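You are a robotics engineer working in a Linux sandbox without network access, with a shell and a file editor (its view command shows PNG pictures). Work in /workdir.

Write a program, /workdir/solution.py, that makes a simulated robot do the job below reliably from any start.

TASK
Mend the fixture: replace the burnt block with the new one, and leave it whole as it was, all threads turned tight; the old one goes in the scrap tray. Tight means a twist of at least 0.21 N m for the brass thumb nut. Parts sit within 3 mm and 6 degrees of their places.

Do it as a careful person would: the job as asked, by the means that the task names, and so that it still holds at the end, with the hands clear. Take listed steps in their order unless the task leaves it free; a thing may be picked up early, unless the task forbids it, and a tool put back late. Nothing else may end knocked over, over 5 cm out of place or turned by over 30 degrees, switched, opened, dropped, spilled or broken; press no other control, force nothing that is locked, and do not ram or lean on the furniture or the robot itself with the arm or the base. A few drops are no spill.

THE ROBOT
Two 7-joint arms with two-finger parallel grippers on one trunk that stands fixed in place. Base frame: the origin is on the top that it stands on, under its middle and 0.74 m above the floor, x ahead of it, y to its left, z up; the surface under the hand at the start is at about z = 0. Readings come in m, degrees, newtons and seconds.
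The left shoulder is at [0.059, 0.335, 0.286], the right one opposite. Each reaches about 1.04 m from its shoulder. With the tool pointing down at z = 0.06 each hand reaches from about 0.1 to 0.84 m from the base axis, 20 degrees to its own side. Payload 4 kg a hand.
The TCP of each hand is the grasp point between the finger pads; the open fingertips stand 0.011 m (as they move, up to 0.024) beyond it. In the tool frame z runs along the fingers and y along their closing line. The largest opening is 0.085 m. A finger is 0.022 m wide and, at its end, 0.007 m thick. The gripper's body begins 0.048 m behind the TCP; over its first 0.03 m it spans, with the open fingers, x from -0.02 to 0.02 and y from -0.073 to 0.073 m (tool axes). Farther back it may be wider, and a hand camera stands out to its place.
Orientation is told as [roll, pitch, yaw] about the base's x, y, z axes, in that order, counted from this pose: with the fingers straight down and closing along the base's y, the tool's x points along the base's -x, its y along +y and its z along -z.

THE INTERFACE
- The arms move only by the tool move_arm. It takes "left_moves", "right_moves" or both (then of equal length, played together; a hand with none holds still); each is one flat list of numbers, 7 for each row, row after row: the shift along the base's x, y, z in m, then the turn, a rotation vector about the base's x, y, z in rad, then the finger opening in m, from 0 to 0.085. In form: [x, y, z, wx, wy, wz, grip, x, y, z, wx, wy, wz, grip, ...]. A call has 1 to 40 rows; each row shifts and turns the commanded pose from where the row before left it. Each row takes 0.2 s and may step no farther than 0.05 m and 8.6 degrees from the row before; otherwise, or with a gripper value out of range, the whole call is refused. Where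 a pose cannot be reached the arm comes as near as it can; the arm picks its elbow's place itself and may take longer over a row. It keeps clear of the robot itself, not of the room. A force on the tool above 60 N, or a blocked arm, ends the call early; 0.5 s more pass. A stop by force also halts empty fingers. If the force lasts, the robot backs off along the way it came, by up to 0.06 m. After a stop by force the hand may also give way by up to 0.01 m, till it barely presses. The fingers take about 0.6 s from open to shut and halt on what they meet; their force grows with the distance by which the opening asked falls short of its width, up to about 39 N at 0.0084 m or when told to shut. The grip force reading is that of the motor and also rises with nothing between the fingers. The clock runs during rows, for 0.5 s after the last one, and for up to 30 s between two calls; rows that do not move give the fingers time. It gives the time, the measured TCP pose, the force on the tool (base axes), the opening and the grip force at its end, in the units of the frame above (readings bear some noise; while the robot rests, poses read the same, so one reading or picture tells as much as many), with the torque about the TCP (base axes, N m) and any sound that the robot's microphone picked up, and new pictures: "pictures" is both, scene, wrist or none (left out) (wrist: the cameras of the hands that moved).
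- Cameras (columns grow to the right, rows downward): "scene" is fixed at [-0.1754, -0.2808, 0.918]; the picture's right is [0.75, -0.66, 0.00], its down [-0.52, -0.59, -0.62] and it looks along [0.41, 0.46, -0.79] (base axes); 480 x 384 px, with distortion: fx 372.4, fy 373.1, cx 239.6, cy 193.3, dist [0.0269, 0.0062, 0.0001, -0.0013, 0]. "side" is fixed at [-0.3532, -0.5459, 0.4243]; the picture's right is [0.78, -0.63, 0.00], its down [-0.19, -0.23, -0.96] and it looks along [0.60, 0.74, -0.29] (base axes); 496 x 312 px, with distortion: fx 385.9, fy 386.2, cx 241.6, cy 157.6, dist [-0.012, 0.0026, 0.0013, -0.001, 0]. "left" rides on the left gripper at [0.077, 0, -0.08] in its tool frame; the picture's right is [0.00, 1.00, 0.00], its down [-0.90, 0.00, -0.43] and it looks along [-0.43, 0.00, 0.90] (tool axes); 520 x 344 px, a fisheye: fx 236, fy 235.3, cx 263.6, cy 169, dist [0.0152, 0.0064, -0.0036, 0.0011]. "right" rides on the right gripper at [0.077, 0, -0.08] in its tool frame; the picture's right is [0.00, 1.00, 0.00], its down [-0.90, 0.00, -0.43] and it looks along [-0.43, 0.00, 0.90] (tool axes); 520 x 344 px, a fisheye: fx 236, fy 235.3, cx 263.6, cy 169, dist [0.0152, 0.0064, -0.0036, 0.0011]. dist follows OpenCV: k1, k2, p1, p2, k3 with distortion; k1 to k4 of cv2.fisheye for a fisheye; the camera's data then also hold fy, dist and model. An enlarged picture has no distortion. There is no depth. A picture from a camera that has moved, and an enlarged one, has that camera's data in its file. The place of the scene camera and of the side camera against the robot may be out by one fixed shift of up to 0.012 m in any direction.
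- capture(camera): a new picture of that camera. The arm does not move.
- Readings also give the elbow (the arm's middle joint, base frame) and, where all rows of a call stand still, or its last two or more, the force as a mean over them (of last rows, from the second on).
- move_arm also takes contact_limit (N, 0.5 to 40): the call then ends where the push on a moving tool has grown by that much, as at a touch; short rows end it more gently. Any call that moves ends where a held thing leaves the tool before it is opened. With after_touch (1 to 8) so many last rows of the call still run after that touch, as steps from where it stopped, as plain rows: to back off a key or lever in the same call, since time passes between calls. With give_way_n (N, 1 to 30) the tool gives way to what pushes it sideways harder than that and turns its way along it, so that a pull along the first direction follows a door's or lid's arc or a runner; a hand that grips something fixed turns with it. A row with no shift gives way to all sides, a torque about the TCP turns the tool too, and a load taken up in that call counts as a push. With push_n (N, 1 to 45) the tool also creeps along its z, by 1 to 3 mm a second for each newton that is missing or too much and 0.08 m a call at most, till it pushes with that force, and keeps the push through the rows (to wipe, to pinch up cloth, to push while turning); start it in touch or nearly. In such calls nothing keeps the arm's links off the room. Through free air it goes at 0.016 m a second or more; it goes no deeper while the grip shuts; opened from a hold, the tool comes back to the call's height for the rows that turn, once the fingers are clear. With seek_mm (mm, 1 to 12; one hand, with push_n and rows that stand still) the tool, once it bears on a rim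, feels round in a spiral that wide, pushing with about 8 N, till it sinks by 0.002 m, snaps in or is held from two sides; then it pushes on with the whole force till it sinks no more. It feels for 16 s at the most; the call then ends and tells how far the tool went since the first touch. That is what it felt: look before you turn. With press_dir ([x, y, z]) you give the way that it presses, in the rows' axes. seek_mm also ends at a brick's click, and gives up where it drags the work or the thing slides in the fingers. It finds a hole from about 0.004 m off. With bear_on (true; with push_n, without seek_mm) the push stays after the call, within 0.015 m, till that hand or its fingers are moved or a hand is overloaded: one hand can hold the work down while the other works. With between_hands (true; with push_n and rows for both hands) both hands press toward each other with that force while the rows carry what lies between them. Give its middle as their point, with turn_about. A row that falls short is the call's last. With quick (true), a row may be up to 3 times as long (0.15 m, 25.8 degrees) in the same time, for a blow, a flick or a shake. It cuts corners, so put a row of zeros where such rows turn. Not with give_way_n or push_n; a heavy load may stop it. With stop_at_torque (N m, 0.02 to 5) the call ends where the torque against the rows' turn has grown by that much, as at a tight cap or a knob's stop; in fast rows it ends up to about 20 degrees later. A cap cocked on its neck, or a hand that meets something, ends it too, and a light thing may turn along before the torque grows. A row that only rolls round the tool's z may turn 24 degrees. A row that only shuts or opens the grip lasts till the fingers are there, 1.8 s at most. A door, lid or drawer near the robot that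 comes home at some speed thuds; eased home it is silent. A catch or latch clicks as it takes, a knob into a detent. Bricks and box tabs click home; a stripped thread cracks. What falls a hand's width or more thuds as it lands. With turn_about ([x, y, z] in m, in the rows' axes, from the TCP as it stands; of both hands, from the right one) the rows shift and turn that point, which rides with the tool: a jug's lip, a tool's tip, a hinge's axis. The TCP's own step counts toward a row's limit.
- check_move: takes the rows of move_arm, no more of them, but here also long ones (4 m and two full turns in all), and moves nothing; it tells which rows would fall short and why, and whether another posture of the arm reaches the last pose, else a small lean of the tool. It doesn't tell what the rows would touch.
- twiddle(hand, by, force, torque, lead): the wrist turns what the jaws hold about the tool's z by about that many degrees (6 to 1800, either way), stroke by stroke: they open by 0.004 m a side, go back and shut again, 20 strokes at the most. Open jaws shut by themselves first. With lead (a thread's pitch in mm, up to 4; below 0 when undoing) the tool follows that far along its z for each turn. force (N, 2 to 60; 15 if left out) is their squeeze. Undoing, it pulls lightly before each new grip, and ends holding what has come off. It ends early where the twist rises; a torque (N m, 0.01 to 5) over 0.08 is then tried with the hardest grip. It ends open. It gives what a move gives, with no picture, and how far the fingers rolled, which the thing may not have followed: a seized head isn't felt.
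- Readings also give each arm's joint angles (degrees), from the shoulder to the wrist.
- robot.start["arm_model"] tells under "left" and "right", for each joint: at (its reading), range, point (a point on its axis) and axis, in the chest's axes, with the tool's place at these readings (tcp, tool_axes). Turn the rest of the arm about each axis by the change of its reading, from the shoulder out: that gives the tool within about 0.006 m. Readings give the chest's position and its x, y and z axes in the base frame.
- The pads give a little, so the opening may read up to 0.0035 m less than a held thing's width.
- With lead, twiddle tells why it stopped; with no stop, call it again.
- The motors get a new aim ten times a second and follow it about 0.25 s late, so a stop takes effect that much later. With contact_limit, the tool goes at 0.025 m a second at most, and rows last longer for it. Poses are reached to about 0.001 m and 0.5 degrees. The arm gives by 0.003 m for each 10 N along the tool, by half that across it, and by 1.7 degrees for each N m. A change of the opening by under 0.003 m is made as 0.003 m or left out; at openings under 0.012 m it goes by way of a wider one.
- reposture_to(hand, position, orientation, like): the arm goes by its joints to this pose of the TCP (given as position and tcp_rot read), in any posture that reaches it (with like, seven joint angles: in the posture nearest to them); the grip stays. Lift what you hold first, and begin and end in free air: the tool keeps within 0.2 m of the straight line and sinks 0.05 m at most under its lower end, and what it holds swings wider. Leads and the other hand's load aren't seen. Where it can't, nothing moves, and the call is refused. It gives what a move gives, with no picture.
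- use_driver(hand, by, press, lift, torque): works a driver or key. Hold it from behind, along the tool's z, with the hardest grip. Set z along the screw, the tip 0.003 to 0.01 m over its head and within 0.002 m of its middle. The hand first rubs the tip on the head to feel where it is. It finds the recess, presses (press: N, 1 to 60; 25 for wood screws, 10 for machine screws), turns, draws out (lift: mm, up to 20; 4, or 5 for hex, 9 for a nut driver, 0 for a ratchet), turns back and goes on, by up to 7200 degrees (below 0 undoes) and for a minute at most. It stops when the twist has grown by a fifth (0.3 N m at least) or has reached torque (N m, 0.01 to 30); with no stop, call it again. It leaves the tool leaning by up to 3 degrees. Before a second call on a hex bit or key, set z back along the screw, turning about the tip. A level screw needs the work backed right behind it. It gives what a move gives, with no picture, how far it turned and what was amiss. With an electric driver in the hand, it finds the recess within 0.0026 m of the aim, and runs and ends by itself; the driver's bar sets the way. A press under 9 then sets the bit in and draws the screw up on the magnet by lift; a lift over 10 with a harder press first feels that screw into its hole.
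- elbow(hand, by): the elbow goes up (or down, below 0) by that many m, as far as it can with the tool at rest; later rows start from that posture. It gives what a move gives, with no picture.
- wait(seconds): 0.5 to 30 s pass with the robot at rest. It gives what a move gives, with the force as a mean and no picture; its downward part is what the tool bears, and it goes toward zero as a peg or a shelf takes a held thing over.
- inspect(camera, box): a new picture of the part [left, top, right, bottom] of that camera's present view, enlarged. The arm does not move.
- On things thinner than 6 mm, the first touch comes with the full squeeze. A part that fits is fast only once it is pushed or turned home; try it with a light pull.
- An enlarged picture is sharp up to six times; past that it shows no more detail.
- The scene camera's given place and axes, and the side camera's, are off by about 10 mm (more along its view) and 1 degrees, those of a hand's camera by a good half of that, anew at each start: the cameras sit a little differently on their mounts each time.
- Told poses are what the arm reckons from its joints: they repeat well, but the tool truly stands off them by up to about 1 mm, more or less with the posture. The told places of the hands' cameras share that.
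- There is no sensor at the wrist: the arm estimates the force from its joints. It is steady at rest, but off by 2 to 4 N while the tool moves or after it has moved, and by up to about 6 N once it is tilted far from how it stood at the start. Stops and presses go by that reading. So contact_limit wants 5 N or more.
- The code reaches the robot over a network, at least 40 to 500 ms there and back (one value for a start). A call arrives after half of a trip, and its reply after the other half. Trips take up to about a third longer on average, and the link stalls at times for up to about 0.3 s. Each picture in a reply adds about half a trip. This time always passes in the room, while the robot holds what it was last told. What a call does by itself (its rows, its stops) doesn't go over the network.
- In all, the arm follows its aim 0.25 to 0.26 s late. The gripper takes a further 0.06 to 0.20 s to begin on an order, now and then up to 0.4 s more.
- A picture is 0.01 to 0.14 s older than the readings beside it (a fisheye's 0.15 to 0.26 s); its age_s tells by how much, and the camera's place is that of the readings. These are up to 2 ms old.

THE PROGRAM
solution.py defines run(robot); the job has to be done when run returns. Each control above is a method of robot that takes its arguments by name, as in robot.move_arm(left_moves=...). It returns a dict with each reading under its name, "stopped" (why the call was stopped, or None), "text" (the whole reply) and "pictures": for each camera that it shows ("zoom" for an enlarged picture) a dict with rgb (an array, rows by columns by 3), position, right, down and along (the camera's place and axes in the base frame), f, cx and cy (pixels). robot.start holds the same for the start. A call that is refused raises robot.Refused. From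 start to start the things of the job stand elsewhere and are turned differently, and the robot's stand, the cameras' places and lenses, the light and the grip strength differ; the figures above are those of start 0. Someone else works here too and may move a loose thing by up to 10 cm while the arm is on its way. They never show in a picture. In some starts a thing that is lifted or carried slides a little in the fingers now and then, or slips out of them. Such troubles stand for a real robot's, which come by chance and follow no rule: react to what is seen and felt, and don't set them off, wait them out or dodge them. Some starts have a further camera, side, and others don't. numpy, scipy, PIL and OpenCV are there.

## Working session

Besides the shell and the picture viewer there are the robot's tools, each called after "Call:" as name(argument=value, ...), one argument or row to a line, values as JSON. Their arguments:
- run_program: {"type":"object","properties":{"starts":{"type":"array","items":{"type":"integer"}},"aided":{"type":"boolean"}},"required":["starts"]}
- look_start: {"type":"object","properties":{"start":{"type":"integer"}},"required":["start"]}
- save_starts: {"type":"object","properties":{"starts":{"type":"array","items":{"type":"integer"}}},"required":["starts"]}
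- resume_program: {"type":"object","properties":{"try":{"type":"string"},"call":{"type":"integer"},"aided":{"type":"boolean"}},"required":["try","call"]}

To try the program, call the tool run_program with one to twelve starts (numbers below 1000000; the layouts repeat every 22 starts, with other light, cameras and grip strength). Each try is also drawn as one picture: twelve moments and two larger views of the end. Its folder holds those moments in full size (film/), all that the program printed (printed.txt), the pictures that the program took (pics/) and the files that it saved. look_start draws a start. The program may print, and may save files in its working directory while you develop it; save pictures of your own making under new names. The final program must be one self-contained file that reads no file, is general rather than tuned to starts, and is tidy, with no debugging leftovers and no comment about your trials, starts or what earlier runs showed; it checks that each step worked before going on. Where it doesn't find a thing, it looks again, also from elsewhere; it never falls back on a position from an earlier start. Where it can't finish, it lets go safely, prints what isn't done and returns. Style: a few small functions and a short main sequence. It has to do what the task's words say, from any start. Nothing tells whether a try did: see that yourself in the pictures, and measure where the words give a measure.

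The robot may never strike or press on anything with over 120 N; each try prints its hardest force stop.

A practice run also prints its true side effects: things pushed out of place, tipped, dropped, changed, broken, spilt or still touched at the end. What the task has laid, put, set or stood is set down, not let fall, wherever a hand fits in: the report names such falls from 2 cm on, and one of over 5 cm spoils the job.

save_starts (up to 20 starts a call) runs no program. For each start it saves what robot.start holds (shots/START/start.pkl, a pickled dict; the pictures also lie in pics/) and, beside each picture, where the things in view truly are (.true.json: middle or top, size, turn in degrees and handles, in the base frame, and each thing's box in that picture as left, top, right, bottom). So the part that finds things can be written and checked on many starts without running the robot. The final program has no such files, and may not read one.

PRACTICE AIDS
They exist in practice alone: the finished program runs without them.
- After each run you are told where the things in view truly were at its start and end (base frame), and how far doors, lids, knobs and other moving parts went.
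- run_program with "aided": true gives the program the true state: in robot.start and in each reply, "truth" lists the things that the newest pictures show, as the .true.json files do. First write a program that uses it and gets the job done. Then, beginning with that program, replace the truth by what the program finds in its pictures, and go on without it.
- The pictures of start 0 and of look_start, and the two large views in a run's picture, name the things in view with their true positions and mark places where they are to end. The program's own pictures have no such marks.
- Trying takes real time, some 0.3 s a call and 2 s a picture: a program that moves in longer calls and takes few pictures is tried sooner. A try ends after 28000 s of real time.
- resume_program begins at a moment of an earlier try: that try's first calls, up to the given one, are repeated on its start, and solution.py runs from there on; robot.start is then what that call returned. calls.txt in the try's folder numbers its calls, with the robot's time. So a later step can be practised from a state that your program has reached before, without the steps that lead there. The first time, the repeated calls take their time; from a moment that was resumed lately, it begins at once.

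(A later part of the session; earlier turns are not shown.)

```bash
cd /workdir; ls; ls runs | tail -30; wc -l dev/p?.py; for r in runs/031_*; do echo $r; grep ^OUT $r/log.txt; done
```

```text
__pycache__
dev
pics
runs
shots
solution.py
start0
029_start75
029_start77
029_start79
029_start80
029_start85
029_start86
030_start100
030_start101
030_start102
030_start103
030_start104
030_start105
030_start106
030_start107
030_start108
030_start109
030_start110
030_start111
031_start112
031_start113
031_start115
031_start116
031_start117
031_start118
031_start119
031_start120
031_start123
031_start124
031_start126
031_start129
   98 dev/p0.py
  138 dev/p1.py
  145 dev/p2.py
  122 dev/p3.py
  505 dev/p4.py
 1008 total
runs/031_start112
OUT ok burnt block back drop 176 |  [284 337  20] lean 90 e [-0.6 -0.4  0. ] yaw -0.0 tilt 90 | []
OUT ok nest plate back drop 98 |  [299 525   6] lean 0 e [-0.4 -0.4  0. ] yaw 0.0 tilt 0 | []
runs/031_start113
OUT ok spacer off drop 83 |  [174 518 101] lean 0 e [ 0.9  0.7 -0.8] tilt 0 | []
OUT FAIL nest plate off drop 1163 |  [278 536  10] lean 1 e [ 0.5  0.7 -4.5] yaw 0.2 tilt 180 | ['there is no way to move ', 'there is no way to move ', 'there is no way to move ', 'the  does not rest where', 'the  does not rest where']
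runs/031_start115
OUT ok new block back drop 295 |  [239 207  41] lean 180 e [ 1.1 -0.9  0. ] yaw 0.1 tilt 180 | ['the  does not rest where', 'the  does not rest where']
OUT ok spacer back drop 88 |  [309 -94  15] lean 0 e [ 0.9 -0.8  0. ] tilt 0 | []
OUT ok thumb nut back drop 98 |  [222 245   8] lean 0 e [ 0.1 -0.2  0. ] tilt 0 | []
runs/031_start116
OUT ok thumb nut off  364 |  [183 -17 141] lean 0 e [-0.3 -0.6 -1. ] tilt 0 | ['the  did not go down', 'the  is not to be seen']
OUT ok burnt block back drop 337 |  [227  29  71] lean 11 e [-0.3 -1.2  1.5] yaw 0.5 tilt 15 | ['the  is not to be seen', 'the  is not to be seen', 'the  is not to be seen']
OUT ok new block back drop 148 |  [ 311 -217   15] lean 0 e [-0.9 -0.6  0. ] yaw 0.2 tilt 0 | []
OUT FAIL spacer back drop 850 |  [274 176  10] lean 90 e [-0.5 -0.3 -1. ] tilt 90 | ['there is no way to move ', 'there is no way to move ', 'there is no way to move ', 'the  is not to be seen', 'the  is not to be seen']
runs/031_start117
OUT ok nest plate off drop 122 |  [187   8  54] lean 33 e [ 1.9 -0.3 -0.3] yaw -0.1 tilt 33 | []
OUT ok burnt block back drop 135 |  [233  44  75] lean 3 e [ 1.9 -0.3  0.4] yaw 0.3 tilt 2 | []
OUT ok new block back  176 |  [ -21 -173   15] lean 0 e [ 2. -1.  0.] yaw -0.0 tilt 0 | ['the  has been moved', 'the arm was stopped on i']
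OUT ok nest plate back drop 135 |  [127 120   6] lean 0 e [ 0.9 -0.2  0. ] yaw 0.1 tilt 0 | []
OUT ok spacer back drop 106 |  [282 196  15] lean 0 e [0.8 0.7 0. ] tilt 0 | []
OUT ok thumb nut back drop 372 |  [255 306  13] lean 90 e [1.3 0.6 0. ] tilt 90 | ['the arm was stopped on i']
runs/031_start118
OUT ok new block off  68 | None | ['the  has been moved']
OUT ok thumb nut off drop 247 |  [227 -52 133] lean 0 e [ 1.4 -0.2  0. ] tilt 0 | []
OUT ok spacer off drop 648 |  [347  37  10] lean 90 e [ 0.5 -0.2 -1. ] tilt 90 | ['there is no way to move ', 'there is no way to move ', 'there is no way to move ', 'there is no way to move ', 'the  is not to be seen']
OUT FAIL spacer off  738 |  [347  37  10] lean 90 e [ 0.3  0.1 -1. ] tilt 90 | ['the fingers missed the ', 'the  is not to be seen', 'the  is not to be seen', 'the  is not to be seen', 'the  is not to be seen']
runs/031_start119
OUT ok new block off  188 |  [ 105 -148   15] lean 0 e [ 0.  -0.2  0. ] yaw 0.5 tilt 0 | ['the arm was stopped on i']
OUT ok thumb nut off drop 317 |  [183 -37  13] lean 90 e [-0.8 -1.   0. ] tilt 90 | []
OUT FAIL new block back drop 597 |  [267  19  15] lean 180 e [-0.3 -0.6  0. ] yaw 0.3 tilt 180 | ['the  does not rest where', 'the  does not rest where', 'the arm was stopped on i', 'the arm was stopped on i', 'the arm was stopped on i']
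runs/031_start120
OUT ok spacer off drop 120 |  [ 241 -323   18] lean 0 e [-1.7  0.1 -2.7] tilt 0 | []
OUT ok nest plate off drop 258 |  [ 105 -140    6] lean 0 e [-1.3  0.1  0. ] yaw 0.1 tilt 0 | ['there is no way to move ', 'the fingers missed the ']
OUT ok burnt block back  84 |  [ 18 145  17] lean 3 e [-1.6 -0.6  1.9] yaw -0.4 tilt 0 | ['the  does not rest where']
OUT ok new block back drop 145 |  [ 274 -225   26] lean 17 e [-1.  -0.4 -1.2] yaw -0.3 tilt 17 | []
OUT ok nest plate back drop 106 |  [204 -86  71] lean 0 e [-0.8 -0.3  0. ] yaw -0.4 tilt 0 | []
OUT ok thumb nut back drop 449 |  [155  31  13] lean 90 e [-1.4 -0.1  0. ] tilt 90 | ['the  did not come away', 'the  does not rest where', 'the fingers met somethin']
runs/031_start123
OUT ok thumb nut off  331 |  [139  30  13] lean 90 e [ 1.  -0.1  0. ] tilt 90 | ['the arm was stopped on i']
OUT ok spacer off drop 102 |  [308  92  15] lean 0 e [ 0.8 -0.5  0. ] tilt 0 | []
OUT ok burnt block back drop 420 |  [351 107  15] lean 180 e [0.2 0.2 0. ] yaw 0.2 tilt 180 | ['there is no way to move ', 'the  does not rest where', 'the  is not to be seen', 'the  is not to be seen', 'the  is not to be seen']
OUT ok new block back drop 152 |  [182  66  71] lean 13 e [0.3 0.3 0.3] yaw -0.3 tilt 14 | []
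OUT ok nest plate back drop 127 |  [218 119  71] lean 0 e [ 0.6 -0.6  0. ] yaw -0.3 tilt 0 | []
OUT ok thumb nut back drop 110 |  [204 271   8] lean 0 e [ 0.8 -0.3  0. ] tilt 0 | []
runs/031_start124
OUT ok spacer off drop 107 |  [293 -97  15] lean 0 e [-1.5  0.6  0. ] tilt 0 | []
OUT ok nest plate off drop 96 |  [136 -42   6] lean 0 e [-0.8  0.5  0. ] yaw -0.2 tilt 0 | []
OUT ok burnt block back drop 281 |  [171  10  24] lean 35 e [-4.9 -0.2 -4.9] yaw -0.2 tilt 149 | ['the  does not rest where', 'the  is not to be seen', 'the  is not to be seen']
OUT ok nest plate back drop 752 |  [204  21  57] lean 2 e [-0.6  0.4  0.6] yaw -0.3 tilt 0 | ['the fingers missed the ', 'the fingers missed the ', 'there is no way to move ', 'the  is not to be seen', 'the  is not to be seen']
OUT ok spacer back drop 153 |  [219 -40  67] lean 0 e [-0.8  0.8  0. ] tilt 0 | ['the  is not to be seen']
OUT ok thumb nut back drop 1072 |  [267 212   8] lean 0 e [-0.9  0.4  0. ] tilt 180 | ['the fingers met somethin', 'the  does not rest where', 'the  does not rest where', 'the  does not rest where', 'the  does not rest where']
runs/031_start126
OUT ok thumb nut off drop 286 |  [211 187  60] lean 0 e [ 1.2 -1.5  0. ] tilt 0 | []
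OUT ok spacer off drop 217 |  [  43 -110   10] lean 90 e [ 1.1 -1.5 -1. ] tilt 90 | ['the  is not to be seen']
OUT ok nest plate off drop 116 |  [154 147  82] lean 0 e [ 1.6 -1.9  1. ] yaw 0.5 tilt 0 | []
OUT ok burnt block back drop 350 |  [265  53  20] lean 169 e [ 0.8 -1.6  1. ] yaw -0.3 tilt 168 | ['the  does not rest where', 'the  is not to be seen', 'the  is not to be seen', 'the  is not to be seen']
runs/031_start129
OUT ok new block off  378 |  [  80 -214   15] lean 0 e [-0.1  6.2  0. ] yaw 0.1 tilt 0 | ['the  is not where it was', 'the  is not to be seen', 'the  is not to be seen', 'the  is not to be seen', 'the  is not to be seen']
OUT ok nest plate off drop 99 |  [168  30  82] lean 0 e [-1.3  0.1  1. ] yaw 0.0 tilt 0 | []
OUT ok new block back drop 113 |  [282 -62  15] lean 0 e [-1.4 -0.2  0. ] yaw 0.2 tilt 0 | []
```

```bash
cd /workdir/dev; cat p0.py p1.py p2.py
```

```text
"""Mends the fixture: takes it apart, swaps the burnt block for the new one and builds it up again."""
from contextlib import suppress

import cv2
import numpy as np
from numpy.linalg import inv, norm
from scipy import ndimage, optimize
from scipy.spatial.transform import Rotation

# A pose is [x, y, z, roll, pitch, yaw] in m and rad, a frame is its 4 x 4 matrix. In the hand's frame the
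# fingers point along -z and close along y, and the camera stands out toward -x.
OPEN, SLACK, HOVER, LEAD, THREAD, TIGHT, POSTS = 0.085, 0.014, 0.09, 0.00125, 0.007, 0.3, (-0.075, 0.075)
FEET = np.array([[0.06, 0.33], [0.06, -0.33]])
RANDOM = np.random.default_rng(0)


class Trouble(Exception):
    """A step did not work."""


def wrap(angle):
    return (angle + np.pi) % (2 * np.pi) - np.pi


def frame(pose):
    rows = np.reshape(pose, (-1, 6))
    matrix = np.tile(np.eye(4), (len(rows), 1, 1))
    matrix[:, :3, :3], matrix[:, :3, 3] = Rotation.from_euler('xyz', rows[:, 3:]).as_matrix(), rows[:, :3]
    return matrix.reshape(*np.shape(pose)[:-1], 4, 4)


def shift(x=0.0, y=0.0, z=0.0, roll=0.0, pitch=0.0, yaw=0.0):
    return frame(np.stack(np.broadcast_arrays(x, y, z, roll, pitch, yaw), -1))


def pose_of(matrix):
    return np.r_[matrix[:3, 3], Rotation.from_matrix(matrix[:3, :3]).as_euler('xyz')]


def placed(matrix, points):
    return points @ np.swapaxes(matrix[..., :3, :3], -1, -2) + matrix[..., None, :3, 3]


def apart(one, other):
    return norm(one[..., :3, 3] - other[..., :3, 3], axis=-1)


def lean(matrix):
    return np.arccos(matrix[..., 2, 2].clip(-1, 1))


def raised(pose, by):
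    return pose + [0, 0, by, 0, 0, 0]


def moved(matrix, values, free):
    """The frame shifted along and turned about the base's axes; `free` tells which entries of a pose the values are."""
    change = np.zeros(6)
    change[list(free)] = values
    return shift(*matrix[:3, 3]) @ frame(change) @ shift(*-matrix[:3, 3]) @ matrix


def best(found):
    return max(found, key=lambda one: one[0])


def grid(*values):
    return np.stack(np.meshgrid(*values, indexing='ij'), -1).reshape(-1, len(values))


def circle(radius, z, count):
    angles = np.arange(count) * 2 * np.pi / count
    return np.c_[radius * np.cos(angles), radius * np.sin(angles), np.full(count, z)]


def finger_reach(gap):
    """How far the fingertips stand beyond the TCP at this opening."""
    return np.sqrt(0.0572 ** 2 - (gap / 2 - 0.0052) ** 2) - 0.0324


def hand_points(width, slack=SLACK):
    """Points on the fingers as they close by that slack to that width, the body, the camera and the wrist."""
    half, tip = min(width + slack, OPEN) / 2, -finger_reach(width)
    fingers = [grid([-0.011, 0, 0.011], [-half - out, half + out], [z]) for out, z in ((0, tip), (0.007, tip), (0.016, 0), (0.028, 0.02))]
    body = grid(np.linspace(-0.024, 0.024, 5), np.linspace(-0.075, 0.075, 13), [0.044])
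    camera = grid(np.linspace(-0.103, -0.05, 5), np.linspace(-0.024, 0.024, 5), [0.066])
    return np.vstack([*fingers, body, camera, *(circle(min(0.03 + 0.15 * z, 0.06), z, 16) for z in np.arange(0.075, 0.37, 0.04))])


def eased(hands):
    """Frames of the hand for laying a part down: steep ones lean less, and the part tips the rest of the way."""
    steep = abs(hands[..., 2, 0]) > 0.6
    return shift(z=0.003 * steep) @ hands @ shift(pitch=0.26 * steep * np.sign(hands[..., 2, 0]))


def slanted_up(hand):
    """A change of pose that rises by 1 m and keeps between the fingers what is there."""
    return np.r_[[0, 0, 1] - hand[2, 1] * hand[:3, 1], 0, 0, 0] / (1 - hand[2, 1] ** 2)


class Arm:
    """One arm: its readings, a rough model of its reach, its moves and its camera."""

    def __init__(self, robot, side):
        self.robot, self.side, self.sense = robot, side, 1 if side == 'right' else -1
        model = robot.start['arm_model'][side]
        points = np.array(model['point'] + [model['tcp']]) + robot.start['chest position']
        self.shoulder = np.r_[points[0, :2], points[1, 2]]
        self.links = norm(points[[3, 5, 7]] - points[[1, 3, 5]], axis=1)
        self.read(robot.start, new_aim=True)
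        self.gap, self.mount, self.calibrated, self.bench_colour = OPEN, np.eye(4), False, np.ones(3)
        self.wide = View(robot.start['pictures'][side], self)
        self.lens, self.home = inv(self.frame) @ self.wide.told, self.facing(0, 0.19, 0.45)

    def read(self, reply, new_aim=False):
        """Takes in a reply; False if the call was stopped or fell short."""
        get = lambda name: np.array(reply[f'{self.side}_{name}'])
        self.reply, self.joints, self.opening = reply, np.radians(get('joint angles')), float(get('opening'))
        self.frame = frame(np.r_[get('position'), np.radians(get('tcp_rot'))])
        self.pose = self.pose_for(self.frame, self.sense * self.joints[6])
        stopped = reply['stopped'] or 'out of reach' in reply['text']
        if new_aim or stopped:
            self.aim = self.pose
        return not stopped

    def bearing(self, hand):
        wrist = hand[..., :3, 3] + self.links[2] * hand[..., :3, 2] - self.shoulder
        return np.arctan2(wrist[..., 1], wrist[..., 0])

    def pose_for(self, hand, wrist=None):
        """The pose of this frame, its yaw counted as the last joint has to turn for it."""
        pose = pose_of(hand)
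        middle = self.bearing(hand) - np.pi + (self.sense * self.posture(hand)[0][6] if wrist is None else wrist)
        return np.r_[pose[:5], middle + wrap(pose[5] - middle)]

    def posture(self, hands):
        """Joint angles with the elbow up for frames of the hand, and how far they stay from their ends."""
        upper, fore, hand = self.links
        wrist = hands[..., :3, 3] + hand * hands[..., :3, 2] - self.shoulder
        span, bearing = norm(wrist, axis=-1), self.bearing(hands)
        elbow = np.arccos(np.clip((span ** 2 - 0.025 ** 2 - upper ** 2 - fore ** 2) / (2 * upper * fore), -1, 1))
        lean = np.arccos(wrist[..., 2] / span) - np.arctan2(fore * np.sin(elbow), upper + fore * np.cos(elbow))
        rest = np.swapaxes(shift(pitch=lean + elbow, yaw=bearing)[..., :3, :3], -1, -2) @ hands[..., :3, :3] * [1, -1, -1]
        twist, bend = np.arctan2(rest[..., 1, 2], rest[..., 0, 2]), np.arccos(np.clip(rest[..., 2, 2], -1, 1))
        roll = np.arctan2(rest[..., 2, 1], -rest[..., 2, 0])
        joints = np.stack([self.sense * bearing, lean, 0 * lean, elbow, -self.sense * twist, bend, -self.sense * roll], -1)
        outward = hands[..., :2, 3] - self.shoulder[:2]
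        upright = np.arctan2(hands[..., 1, 0], hands[..., 0, 0]) + np.pi - np.arctan2(outward[..., 1], outward[..., 0])
        roll = np.maximum(abs(roll), abs(wrap(upright + roll) - roll))  # The last joint has to allow for straightening the hand.
        mast = 2 * (1.74 - joints[..., 0]) + 20 * (0.3 - self.sense * wrist[..., 1]).clip(0)
        margins = [2 * (2.53 - elbow), elbow - 0.5, 2.04 - bend, bend - 0.08, 1.6 - abs(twist), 2.95 - roll, mast]
        return joints, np.min(margins, axis=0)

    def rows(self, path, step, turn):
        poses = [self.aim]
        for goal in path:
            count = max(norm((goal - poses[-1])[:3]) / step, np.abs(goal - poses[-1])[3:].sum() / turn)
            poses += list(np.linspace(poses[-1], goal, int(count) + 2)[1:])
        poses = np.array(poses)
        turns = Rotation.from_euler('xyz', poses[:, 3:])
        return np.c_[np.diff(poses[:, :3].round(4), axis=0), (turns[1:] * turns[:-1].inv()).as_rotvec(),
                     np.full(len(poses) - 1, self.gap)].ravel().tolist()

    def move(self, *path, gap=None, step=0.04, turn=0.145, **options):
        """Moves through the poses; False if it was stopped or fell short."""
        self.gap = self.gap if gap is None else gap
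        rows, self.aim = self.rows(path, step, turn), path[-1]
        return all(self.read(self.robot.move_arm(**{self.side + '_moves': rows[i:i + 280]}, **options)) for i in range(0, len(rows), 280))

    def settle(self, pose):
        """Moves there and corrects what the arm stands off."""
        for _ in range(3):
            if not self.move(pose, pose):
                return False
            if np.abs((self.pose - pose) * [1, 1, 0.5, 0.05, 0.05, 0.07]).max() < 0.0004:
                break
            self.aim = pose + 0.6 * (self.pose - pose)
        return True

    def grip(self, gap):
        self.gap = gap
        self.read(self.robot.move_arm(**{self.side + '_moves': [0.0] * 6 + [gap]}))

    def release(self):
        """Opens the fingers a little and draws them up."""
        self.grip(max(self.gap, min(self.opening + SLACK, OPEN)))
        clear = self.aim + 0.03 * slanted_up(self.frame)
        self.move(clear, *[raised(clear, HOVER - 0.03)] * 2)

    def holds(self, part):
        return abs(self.opening + 0.001 - part.span(inv(part.local))) < 0.004

    def reposture(self, pose, like=None):
        like = np.degrees(self.posture(frame(pose))[0] if like is None else like)
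        self.read(self.robot.reposture_to(hand=self.side, position=pose[:3].tolist(), orientation=np.degrees(wrap(pose[3:])).tolist(),
                                          like=like.tolist()), new_aim=True)

    def tuck(self):
        """Where the elbow has swung aside, brings it back up, in steps so small that the hand stays in its place."""
        pose, goal = self.aim, self.posture(frame(self.aim))[0]
        if goal[0] > 1.35 and goal[1] > 0.3:
            goal[::2] += [-0.2, -0.3, 0.15, 0.1]  # Reaching across, it stays ahead of the mast.
        swing = abs(self.joints[2] - goal[2])
        with suppress(self.robot.Refused):
            for like in np.linspace(self.joints, goal, (swing > 0.27) * int(swing / 0.42 + 2))[1:]:
                self.reposture(pose, like)

    def facing(self, bearing, radius, z, pitch=0.0):
        """A pose beside the arm's own foot, the camera outward."""
        return self.pose_for(shift(*self.shoulder[:2], z, yaw=bearing) @ shift(radius, pitch=pitch, yaw=np.pi))

    def draw_in(self):
        """Brings the hand back from the furniture and up over the arm's own foot."""
        home = self.home
        near = np.r_[min(self.pose[0], home[0]), self.pose[1], max(self.pose[2], 0.38), self.pose[3:]]
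        near[5] = 0.75 * near[5] + 0.25 * (self.bearing(frame(near)) - np.pi)
        self.move(near, np.r_[home[0], (near[1:] + home[1:]) / 2], home, gap=0.02)
        self.reposture(home)

    def park(self):
        self.reposture(self.facing(0, 0.25, 0.67, 0.55))

    def door(self, toward):
        """The pose by which the arm passes between its home and the work."""
        bearing = self.bearing(toward)
        return self.facing(np.sign(bearing) * np.clip(abs(bearing), 0.8, 1.2), 0.22, 0.28)

    def look(self, points=None):
        """A new picture, enlarged around these points if there are any."""
        if points is None:
            return View(self.robot.capture(camera=self.side)['pictures'][self.side], self)
        pixels, size = self.wide.project(points, self.frame @ self.lens @ self.mount), self.wide.rgb.shape[1::-1]
        half = np.minimum(np.ptp(pixels, axis=0).max() / 2 + 22, min(size) / 2)
        middle = ((pixels.min(0) + pixels.max(0)) / 2).clip(half, size - half)
        reply = self.robot.inspect(camera=self.side, box=np.r_[middle - half, middle + half].astype(int).tolist())
        return View(reply['pictures']['zoom'], self)


class Part:
    """A box or a cylinder. Its frame rests `foot` above the bench, or as one of `tipped` (height, roll, pitch) tells.
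    The fingers close along the y of that frame, or of one of `grips` in it, and reach `depth` beyond its origin.
    The part goes `entry` deep onto the fixture, into its `seat`."""

    def __init__(self, name, colour, size, foot, tipped=(), grips=(), seat=None, depth=0.0, entry=0.0, boss=0.0):
        self.name, self.colour, self.round, self.seat, self.entry = name, colour, size[0] == size[1], seat, entry
        self.on, self.local, self.lost, self.width, half = None, shift(x=9), 0, size[1], np.array(size) / 2
        rim = circle(half[0], 0, 32) if self.round else grid([-half[0], half[0]], [-half[1], half[1]], [0])
        self.corners = np.vstack([rim + [0, 0, half[2]], rim - [0, 0, half[2]], circle(boss, -foot, 32 * (boss > 0))])
        self.solid = grid(*(np.linspace(-h, h, int(h / 0.006) + 2) for h in half[:2]), [-foot, half[2]])
        self.lies = [shift(z=z, roll=np.radians(roll), pitch=np.radians(pitch)) for z, roll, pitch in [(foot, 0, 0), *tipped]]
        # The turns that leave it looking the same, the frames of the hand that take it, and what each of those costs.
        self.turns = shift(yaw=np.arange(0, 6.28, np.pi / 8 if self.round else np.pi))
        if name == 'spacer':
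            self.turns = np.vstack([self.turns, self.turns @ shift(pitch=np.pi)])
        grip, shallow, aside, pitch, yaw = grid(range(len(grips) + 1), np.arange(0, min(depth + 0.004, 0.011), 0.002), [0, 1, -1],
                                                np.arange(24) * np.pi / 12, [0, np.pi]).T
        holds = np.array([np.eye(4), *grips])[grip.astype(int)] @ shift(pitch=pitch) @ shift(yaw=yaw)
        holds = holds @ shift(aside * max(0.006, half[0] / 2.5), z=finger_reach(self.span(holds)) - depth + shallow)
        clear = (placed(inv(holds), self.corners)[..., 2].max(1) < 0.055) & (abs(aside * np.sin(pitch)) * half[0] < 0.025)
        self.holds, self.hold_costs = holds[clear], (40 * shallow + 0.35 * abs(aside) + (grip > 0))[clear]
        self.plain_holds = holds[clear & (shallow == 0) & (aside == 0)]

    def span(self, holds):
        """The part's width between the fingers."""
        return np.ptp(placed(inv(holds), self.corners)[..., 1], axis=-1).round(4)

    @property
    def frame(self):
        return self.local if self.on is None else self.on.frame @ self.local

    def note(self, at, on=None):
        """Notes where the part is, and on what it rides."""
        self.on, self.local, self.lost = on, at if on is None else inv(on.frame) @ at, 0

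    def points(self):
        return placed(self.frame, self.corners)

    def stands(self):
        """Whether it stands upright on the bench, as far as is known."""
        return self.on is None and not self.lost and lean(self.frame @ self.turns).min() < 0.1

    def fit(self, views, at, free=(0, 1, 5), reach=0.008):
        """The share of the outline that is seen with the nearby frame that suits the pictures best, and that frame."""
        def residue(values):
            return np.concatenate([edge[3] * view.misfit(edge, moved(at, values, free)) for view, edge in edges] + [0.003 * values])

        for far in (reach, reach / 2, 0.002, 0.001):
            edges = [(view, view.edges(self, at, far)) for view in views]
            values = optimize.least_squares(residue, np.zeros(len(free)), loss='cauchy', f_scale=far / 4, x_scale=0.01, gtol=1e-14, max_nfev=12).x
            at = moved(at, values, free)
        return np.mean([edge[3] * (abs(view.misfit(edge, at)) < 0.0007) for view, edge in edges]), at

    def refit(self, views, at, free=(0, 1, 5), tries=12):
        """The same, tried again from scattered frames as long as much of the outline stays unseen."""
        found = first = self.fit(views, at, free)
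        for _ in range(tries):
            if found[0] < 0.75:
                jump = RANDOM.normal(0, [0.012, 0.012, 0.008, 0.3, 0.3, 0.15])[list(free)]
                found = best([found, self.fit(views, moved(found[1], jump, free), free)])
        return found if found[0] > first[0] + 0.08 else first


class View:
    """A picture of a hand camera, its colours counted against the bench's."""

    def __init__(self, picture, arm):
        self.picture, self.told = picture, np.eye(4)
        self.told[:3] = np.array([picture[key] for key in ('right', 'down', 'along', 'position')]).T
        self.camera = self.told @ arm.mount
        self.rgb = cv2.GaussianBlur(picture['rgb'].astype(np.float32), (0, 0), 0.8)
        tint = np.log((self.rgb + 6) / (arm.bench_colour + 6)).astype(np.float32)
        light, red, yellow = tint.mean(2), tint[..., 0] - tint[..., 1], (tint[..., 0] + tint[..., 1]) / 2 - tint[..., 2]
        chroma = np.hypot(red, yellow)
        plain = light[(chroma < 0.1) & (abs(light) < 0.45)]
        light -= np.median(plain) if plain.size > 0.1 * light.size else 0
        grey, warm = 2 - chroma / 0.18, tint[..., 0] - tint[..., 2]
        patch = np.ones((int(0.06 * picture['f'] / max(self.camera[2, 3], 0.1)) | 1,) * 2)
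        dark = np.minimum(-light, cv2.morphologyEx(light, cv2.MORPH_BLACKHAT, patch))  # A wide shadow is not dark.
        self.classes = dict(
            orange=np.minimum(red - 0.25 * yellow, yellow) / 0.3,
            yellow=(np.minimum(yellow, yellow - 1.3 * red) - 0.05) / 0.35,
            blue=(-yellow - 0.1) / 0.35,
            black=np.minimum(np.minimum((dark - 0.25) / 0.4, grey + 0.7), (0.22 - warm) / 0.1),
            brown=np.minimum(np.minimum(warm / 0.12, (0.65 - warm) / 0.15), (-light - 0.05) / 0.2),
            silver=np.minimum((light - 0.04) / 0.2, grey),
            bench=np.minimum(np.minimum(0.5 - light, light + 0.75) / 0.15, 2.2 - chroma / 0.1))

    def project(self, points, camera=None):
        local, picture = placed(inv(self.camera if camera is None else camera), points), self.picture
        scale = 1 / np.maximum(local[:, 2], 1e-3)
        if picture.get('model') == 'fisheye':
            off = np.hypot(local[:, 0], local[:, 1]) + 1e-9
            angle = np.arctan2(off, local[:, 2]).clip(0, 1.5)
            scale = angle * np.polyval([*picture['dist'][::-1], 1], angle ** 2) / off
        return local[:, :2] * scale[:, None] * [picture['f'], picture.get('fy', picture['f'])] + [picture['cx'], picture['cy']]

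    def sample(self, image, pixels):
        return cv2.remap(image, pixels.astype(np.float32), None, cv2.INTER_LINEAR, borderValue=(np.nan,) * 3)

    def commonest(self, points):
        """The colour that most of these points have."""
        colours = self.sample(self.rgb, self.project(points)[None])[0]
        tints = np.log(colours + 6) - 0.85 * np.log(colours + 6).mean(1, keepdims=True)
        alike = norm(tints[:, None] - tints, axis=2) < 0.03
        return np.median(colours[alike[alike.sum(1).argmax()]], axis=0)

    def pins(self, at):
        """How much the speckles on a block in that frame speak for its pins being on that side."""
        sight = self.camera[:3, 3] - at[:3, 3]
        size, image = int(0.003 * self.picture['f'] / norm(sight)) | 1, np.log(self.rgb + 6)
        speckles = size * np.sqrt(sum(cv2.cornerMinEigenVal(layer, size) for layer in cv2.split(image)).clip(0))
        pixels = self.project(placed(at, grid(np.linspace(-0.026, 0.026, 14), np.linspace(-0.009, 0.009, 6), [0.013, 0.016])))
        return np.nan_to_num(self.sample(speckles, pixels[None]) - 0.3).mean() * max(0.2 + at[:3, 2] @ sight / norm(sight), 0)

    def edges(self, part, at, reach):
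        """Points of the part's outline, their outward normals, the edges found along these and how clear those are."""
        pixels = self.project(placed(at, part.corners))
        hull = cv2.convexHull(pixels.astype(np.float32), returnPoints=False).ravel()
        hull = np.r_[hull, hull[0]]
        sides = np.diff(pixels[hull], axis=0)
        ends = np.r_[0, np.cumsum(norm(sides, axis=1) * (np.diff(hull // 64) == 0))]  # A boss is an outline of its own.
        along = (np.arange(120) + 0.5) / 120 * ends[-1]
        points = np.c_[tuple(np.interp(along, ends, part.corners[hull, i]) for i in range(3))]
        normals = (sides[:, ::-1] * [1, -1] / norm(sides, axis=1, keepdims=True))[np.searchsorted(ends, along) - 1]
        per_metre = self.picture['f'] / placed(inv(self.camera) @ at, points)[:, 2].clip(0.05)
        steps = np.arange(-int(reach * per_metre.mean()) - 5, int(reach * per_metre.mean()) + 6)
        lines = self.project(placed(at, points))[:, None] + normals[:, None] * steps[:, None]
        profile = self.sample(self.classes[part.colour], lines)
        drop = ndimage.correlate1d(profile.clip(0, 1), [1, 1, 1, 0, 0, 0, -1, -1, -1], axis=1) / 3
        outside = ndimage.correlate1d(profile.clip(0, 1), [0, 0, 0, 0, 0, 0, 1, 1, 1], axis=1) / 3
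        strength = norm(np.gradient(self.sample(self.rgb, lines), axis=1), axis=2)
        score = np.nan_to_num(drop.clip(0, 0.6) * (1.1 - outside) * np.sqrt(strength) * -np.gradient(profile.clip(-0.3), axis=1))
        row, best = np.arange(len(points)), (score * (1 - 0.3 * (steps / steps[-1]) ** 2))[:, 4:-4].argmax(1) + 4
        before, peak, after = (score[row, best + i] for i in (-1, 0, 1))
        between = np.clip((before - after) / np.minimum(2 * (before - 2 * peak + after), -1e-6), -1, 1)
        clear = np.nan_to_num(np.minimum(drop[row, best] / 0.5, strength[row, best] / 5)).clip(0, 1)
        return points, normals / per_metre[:, None], lines[row, best] + normals * between[:, None], clear

    def misfit(self, edges, at, camera=None):
        points, normals, found, clear = edges
        return ((self.project(placed(at, points), camera) - found) * normals).sum(1)
```

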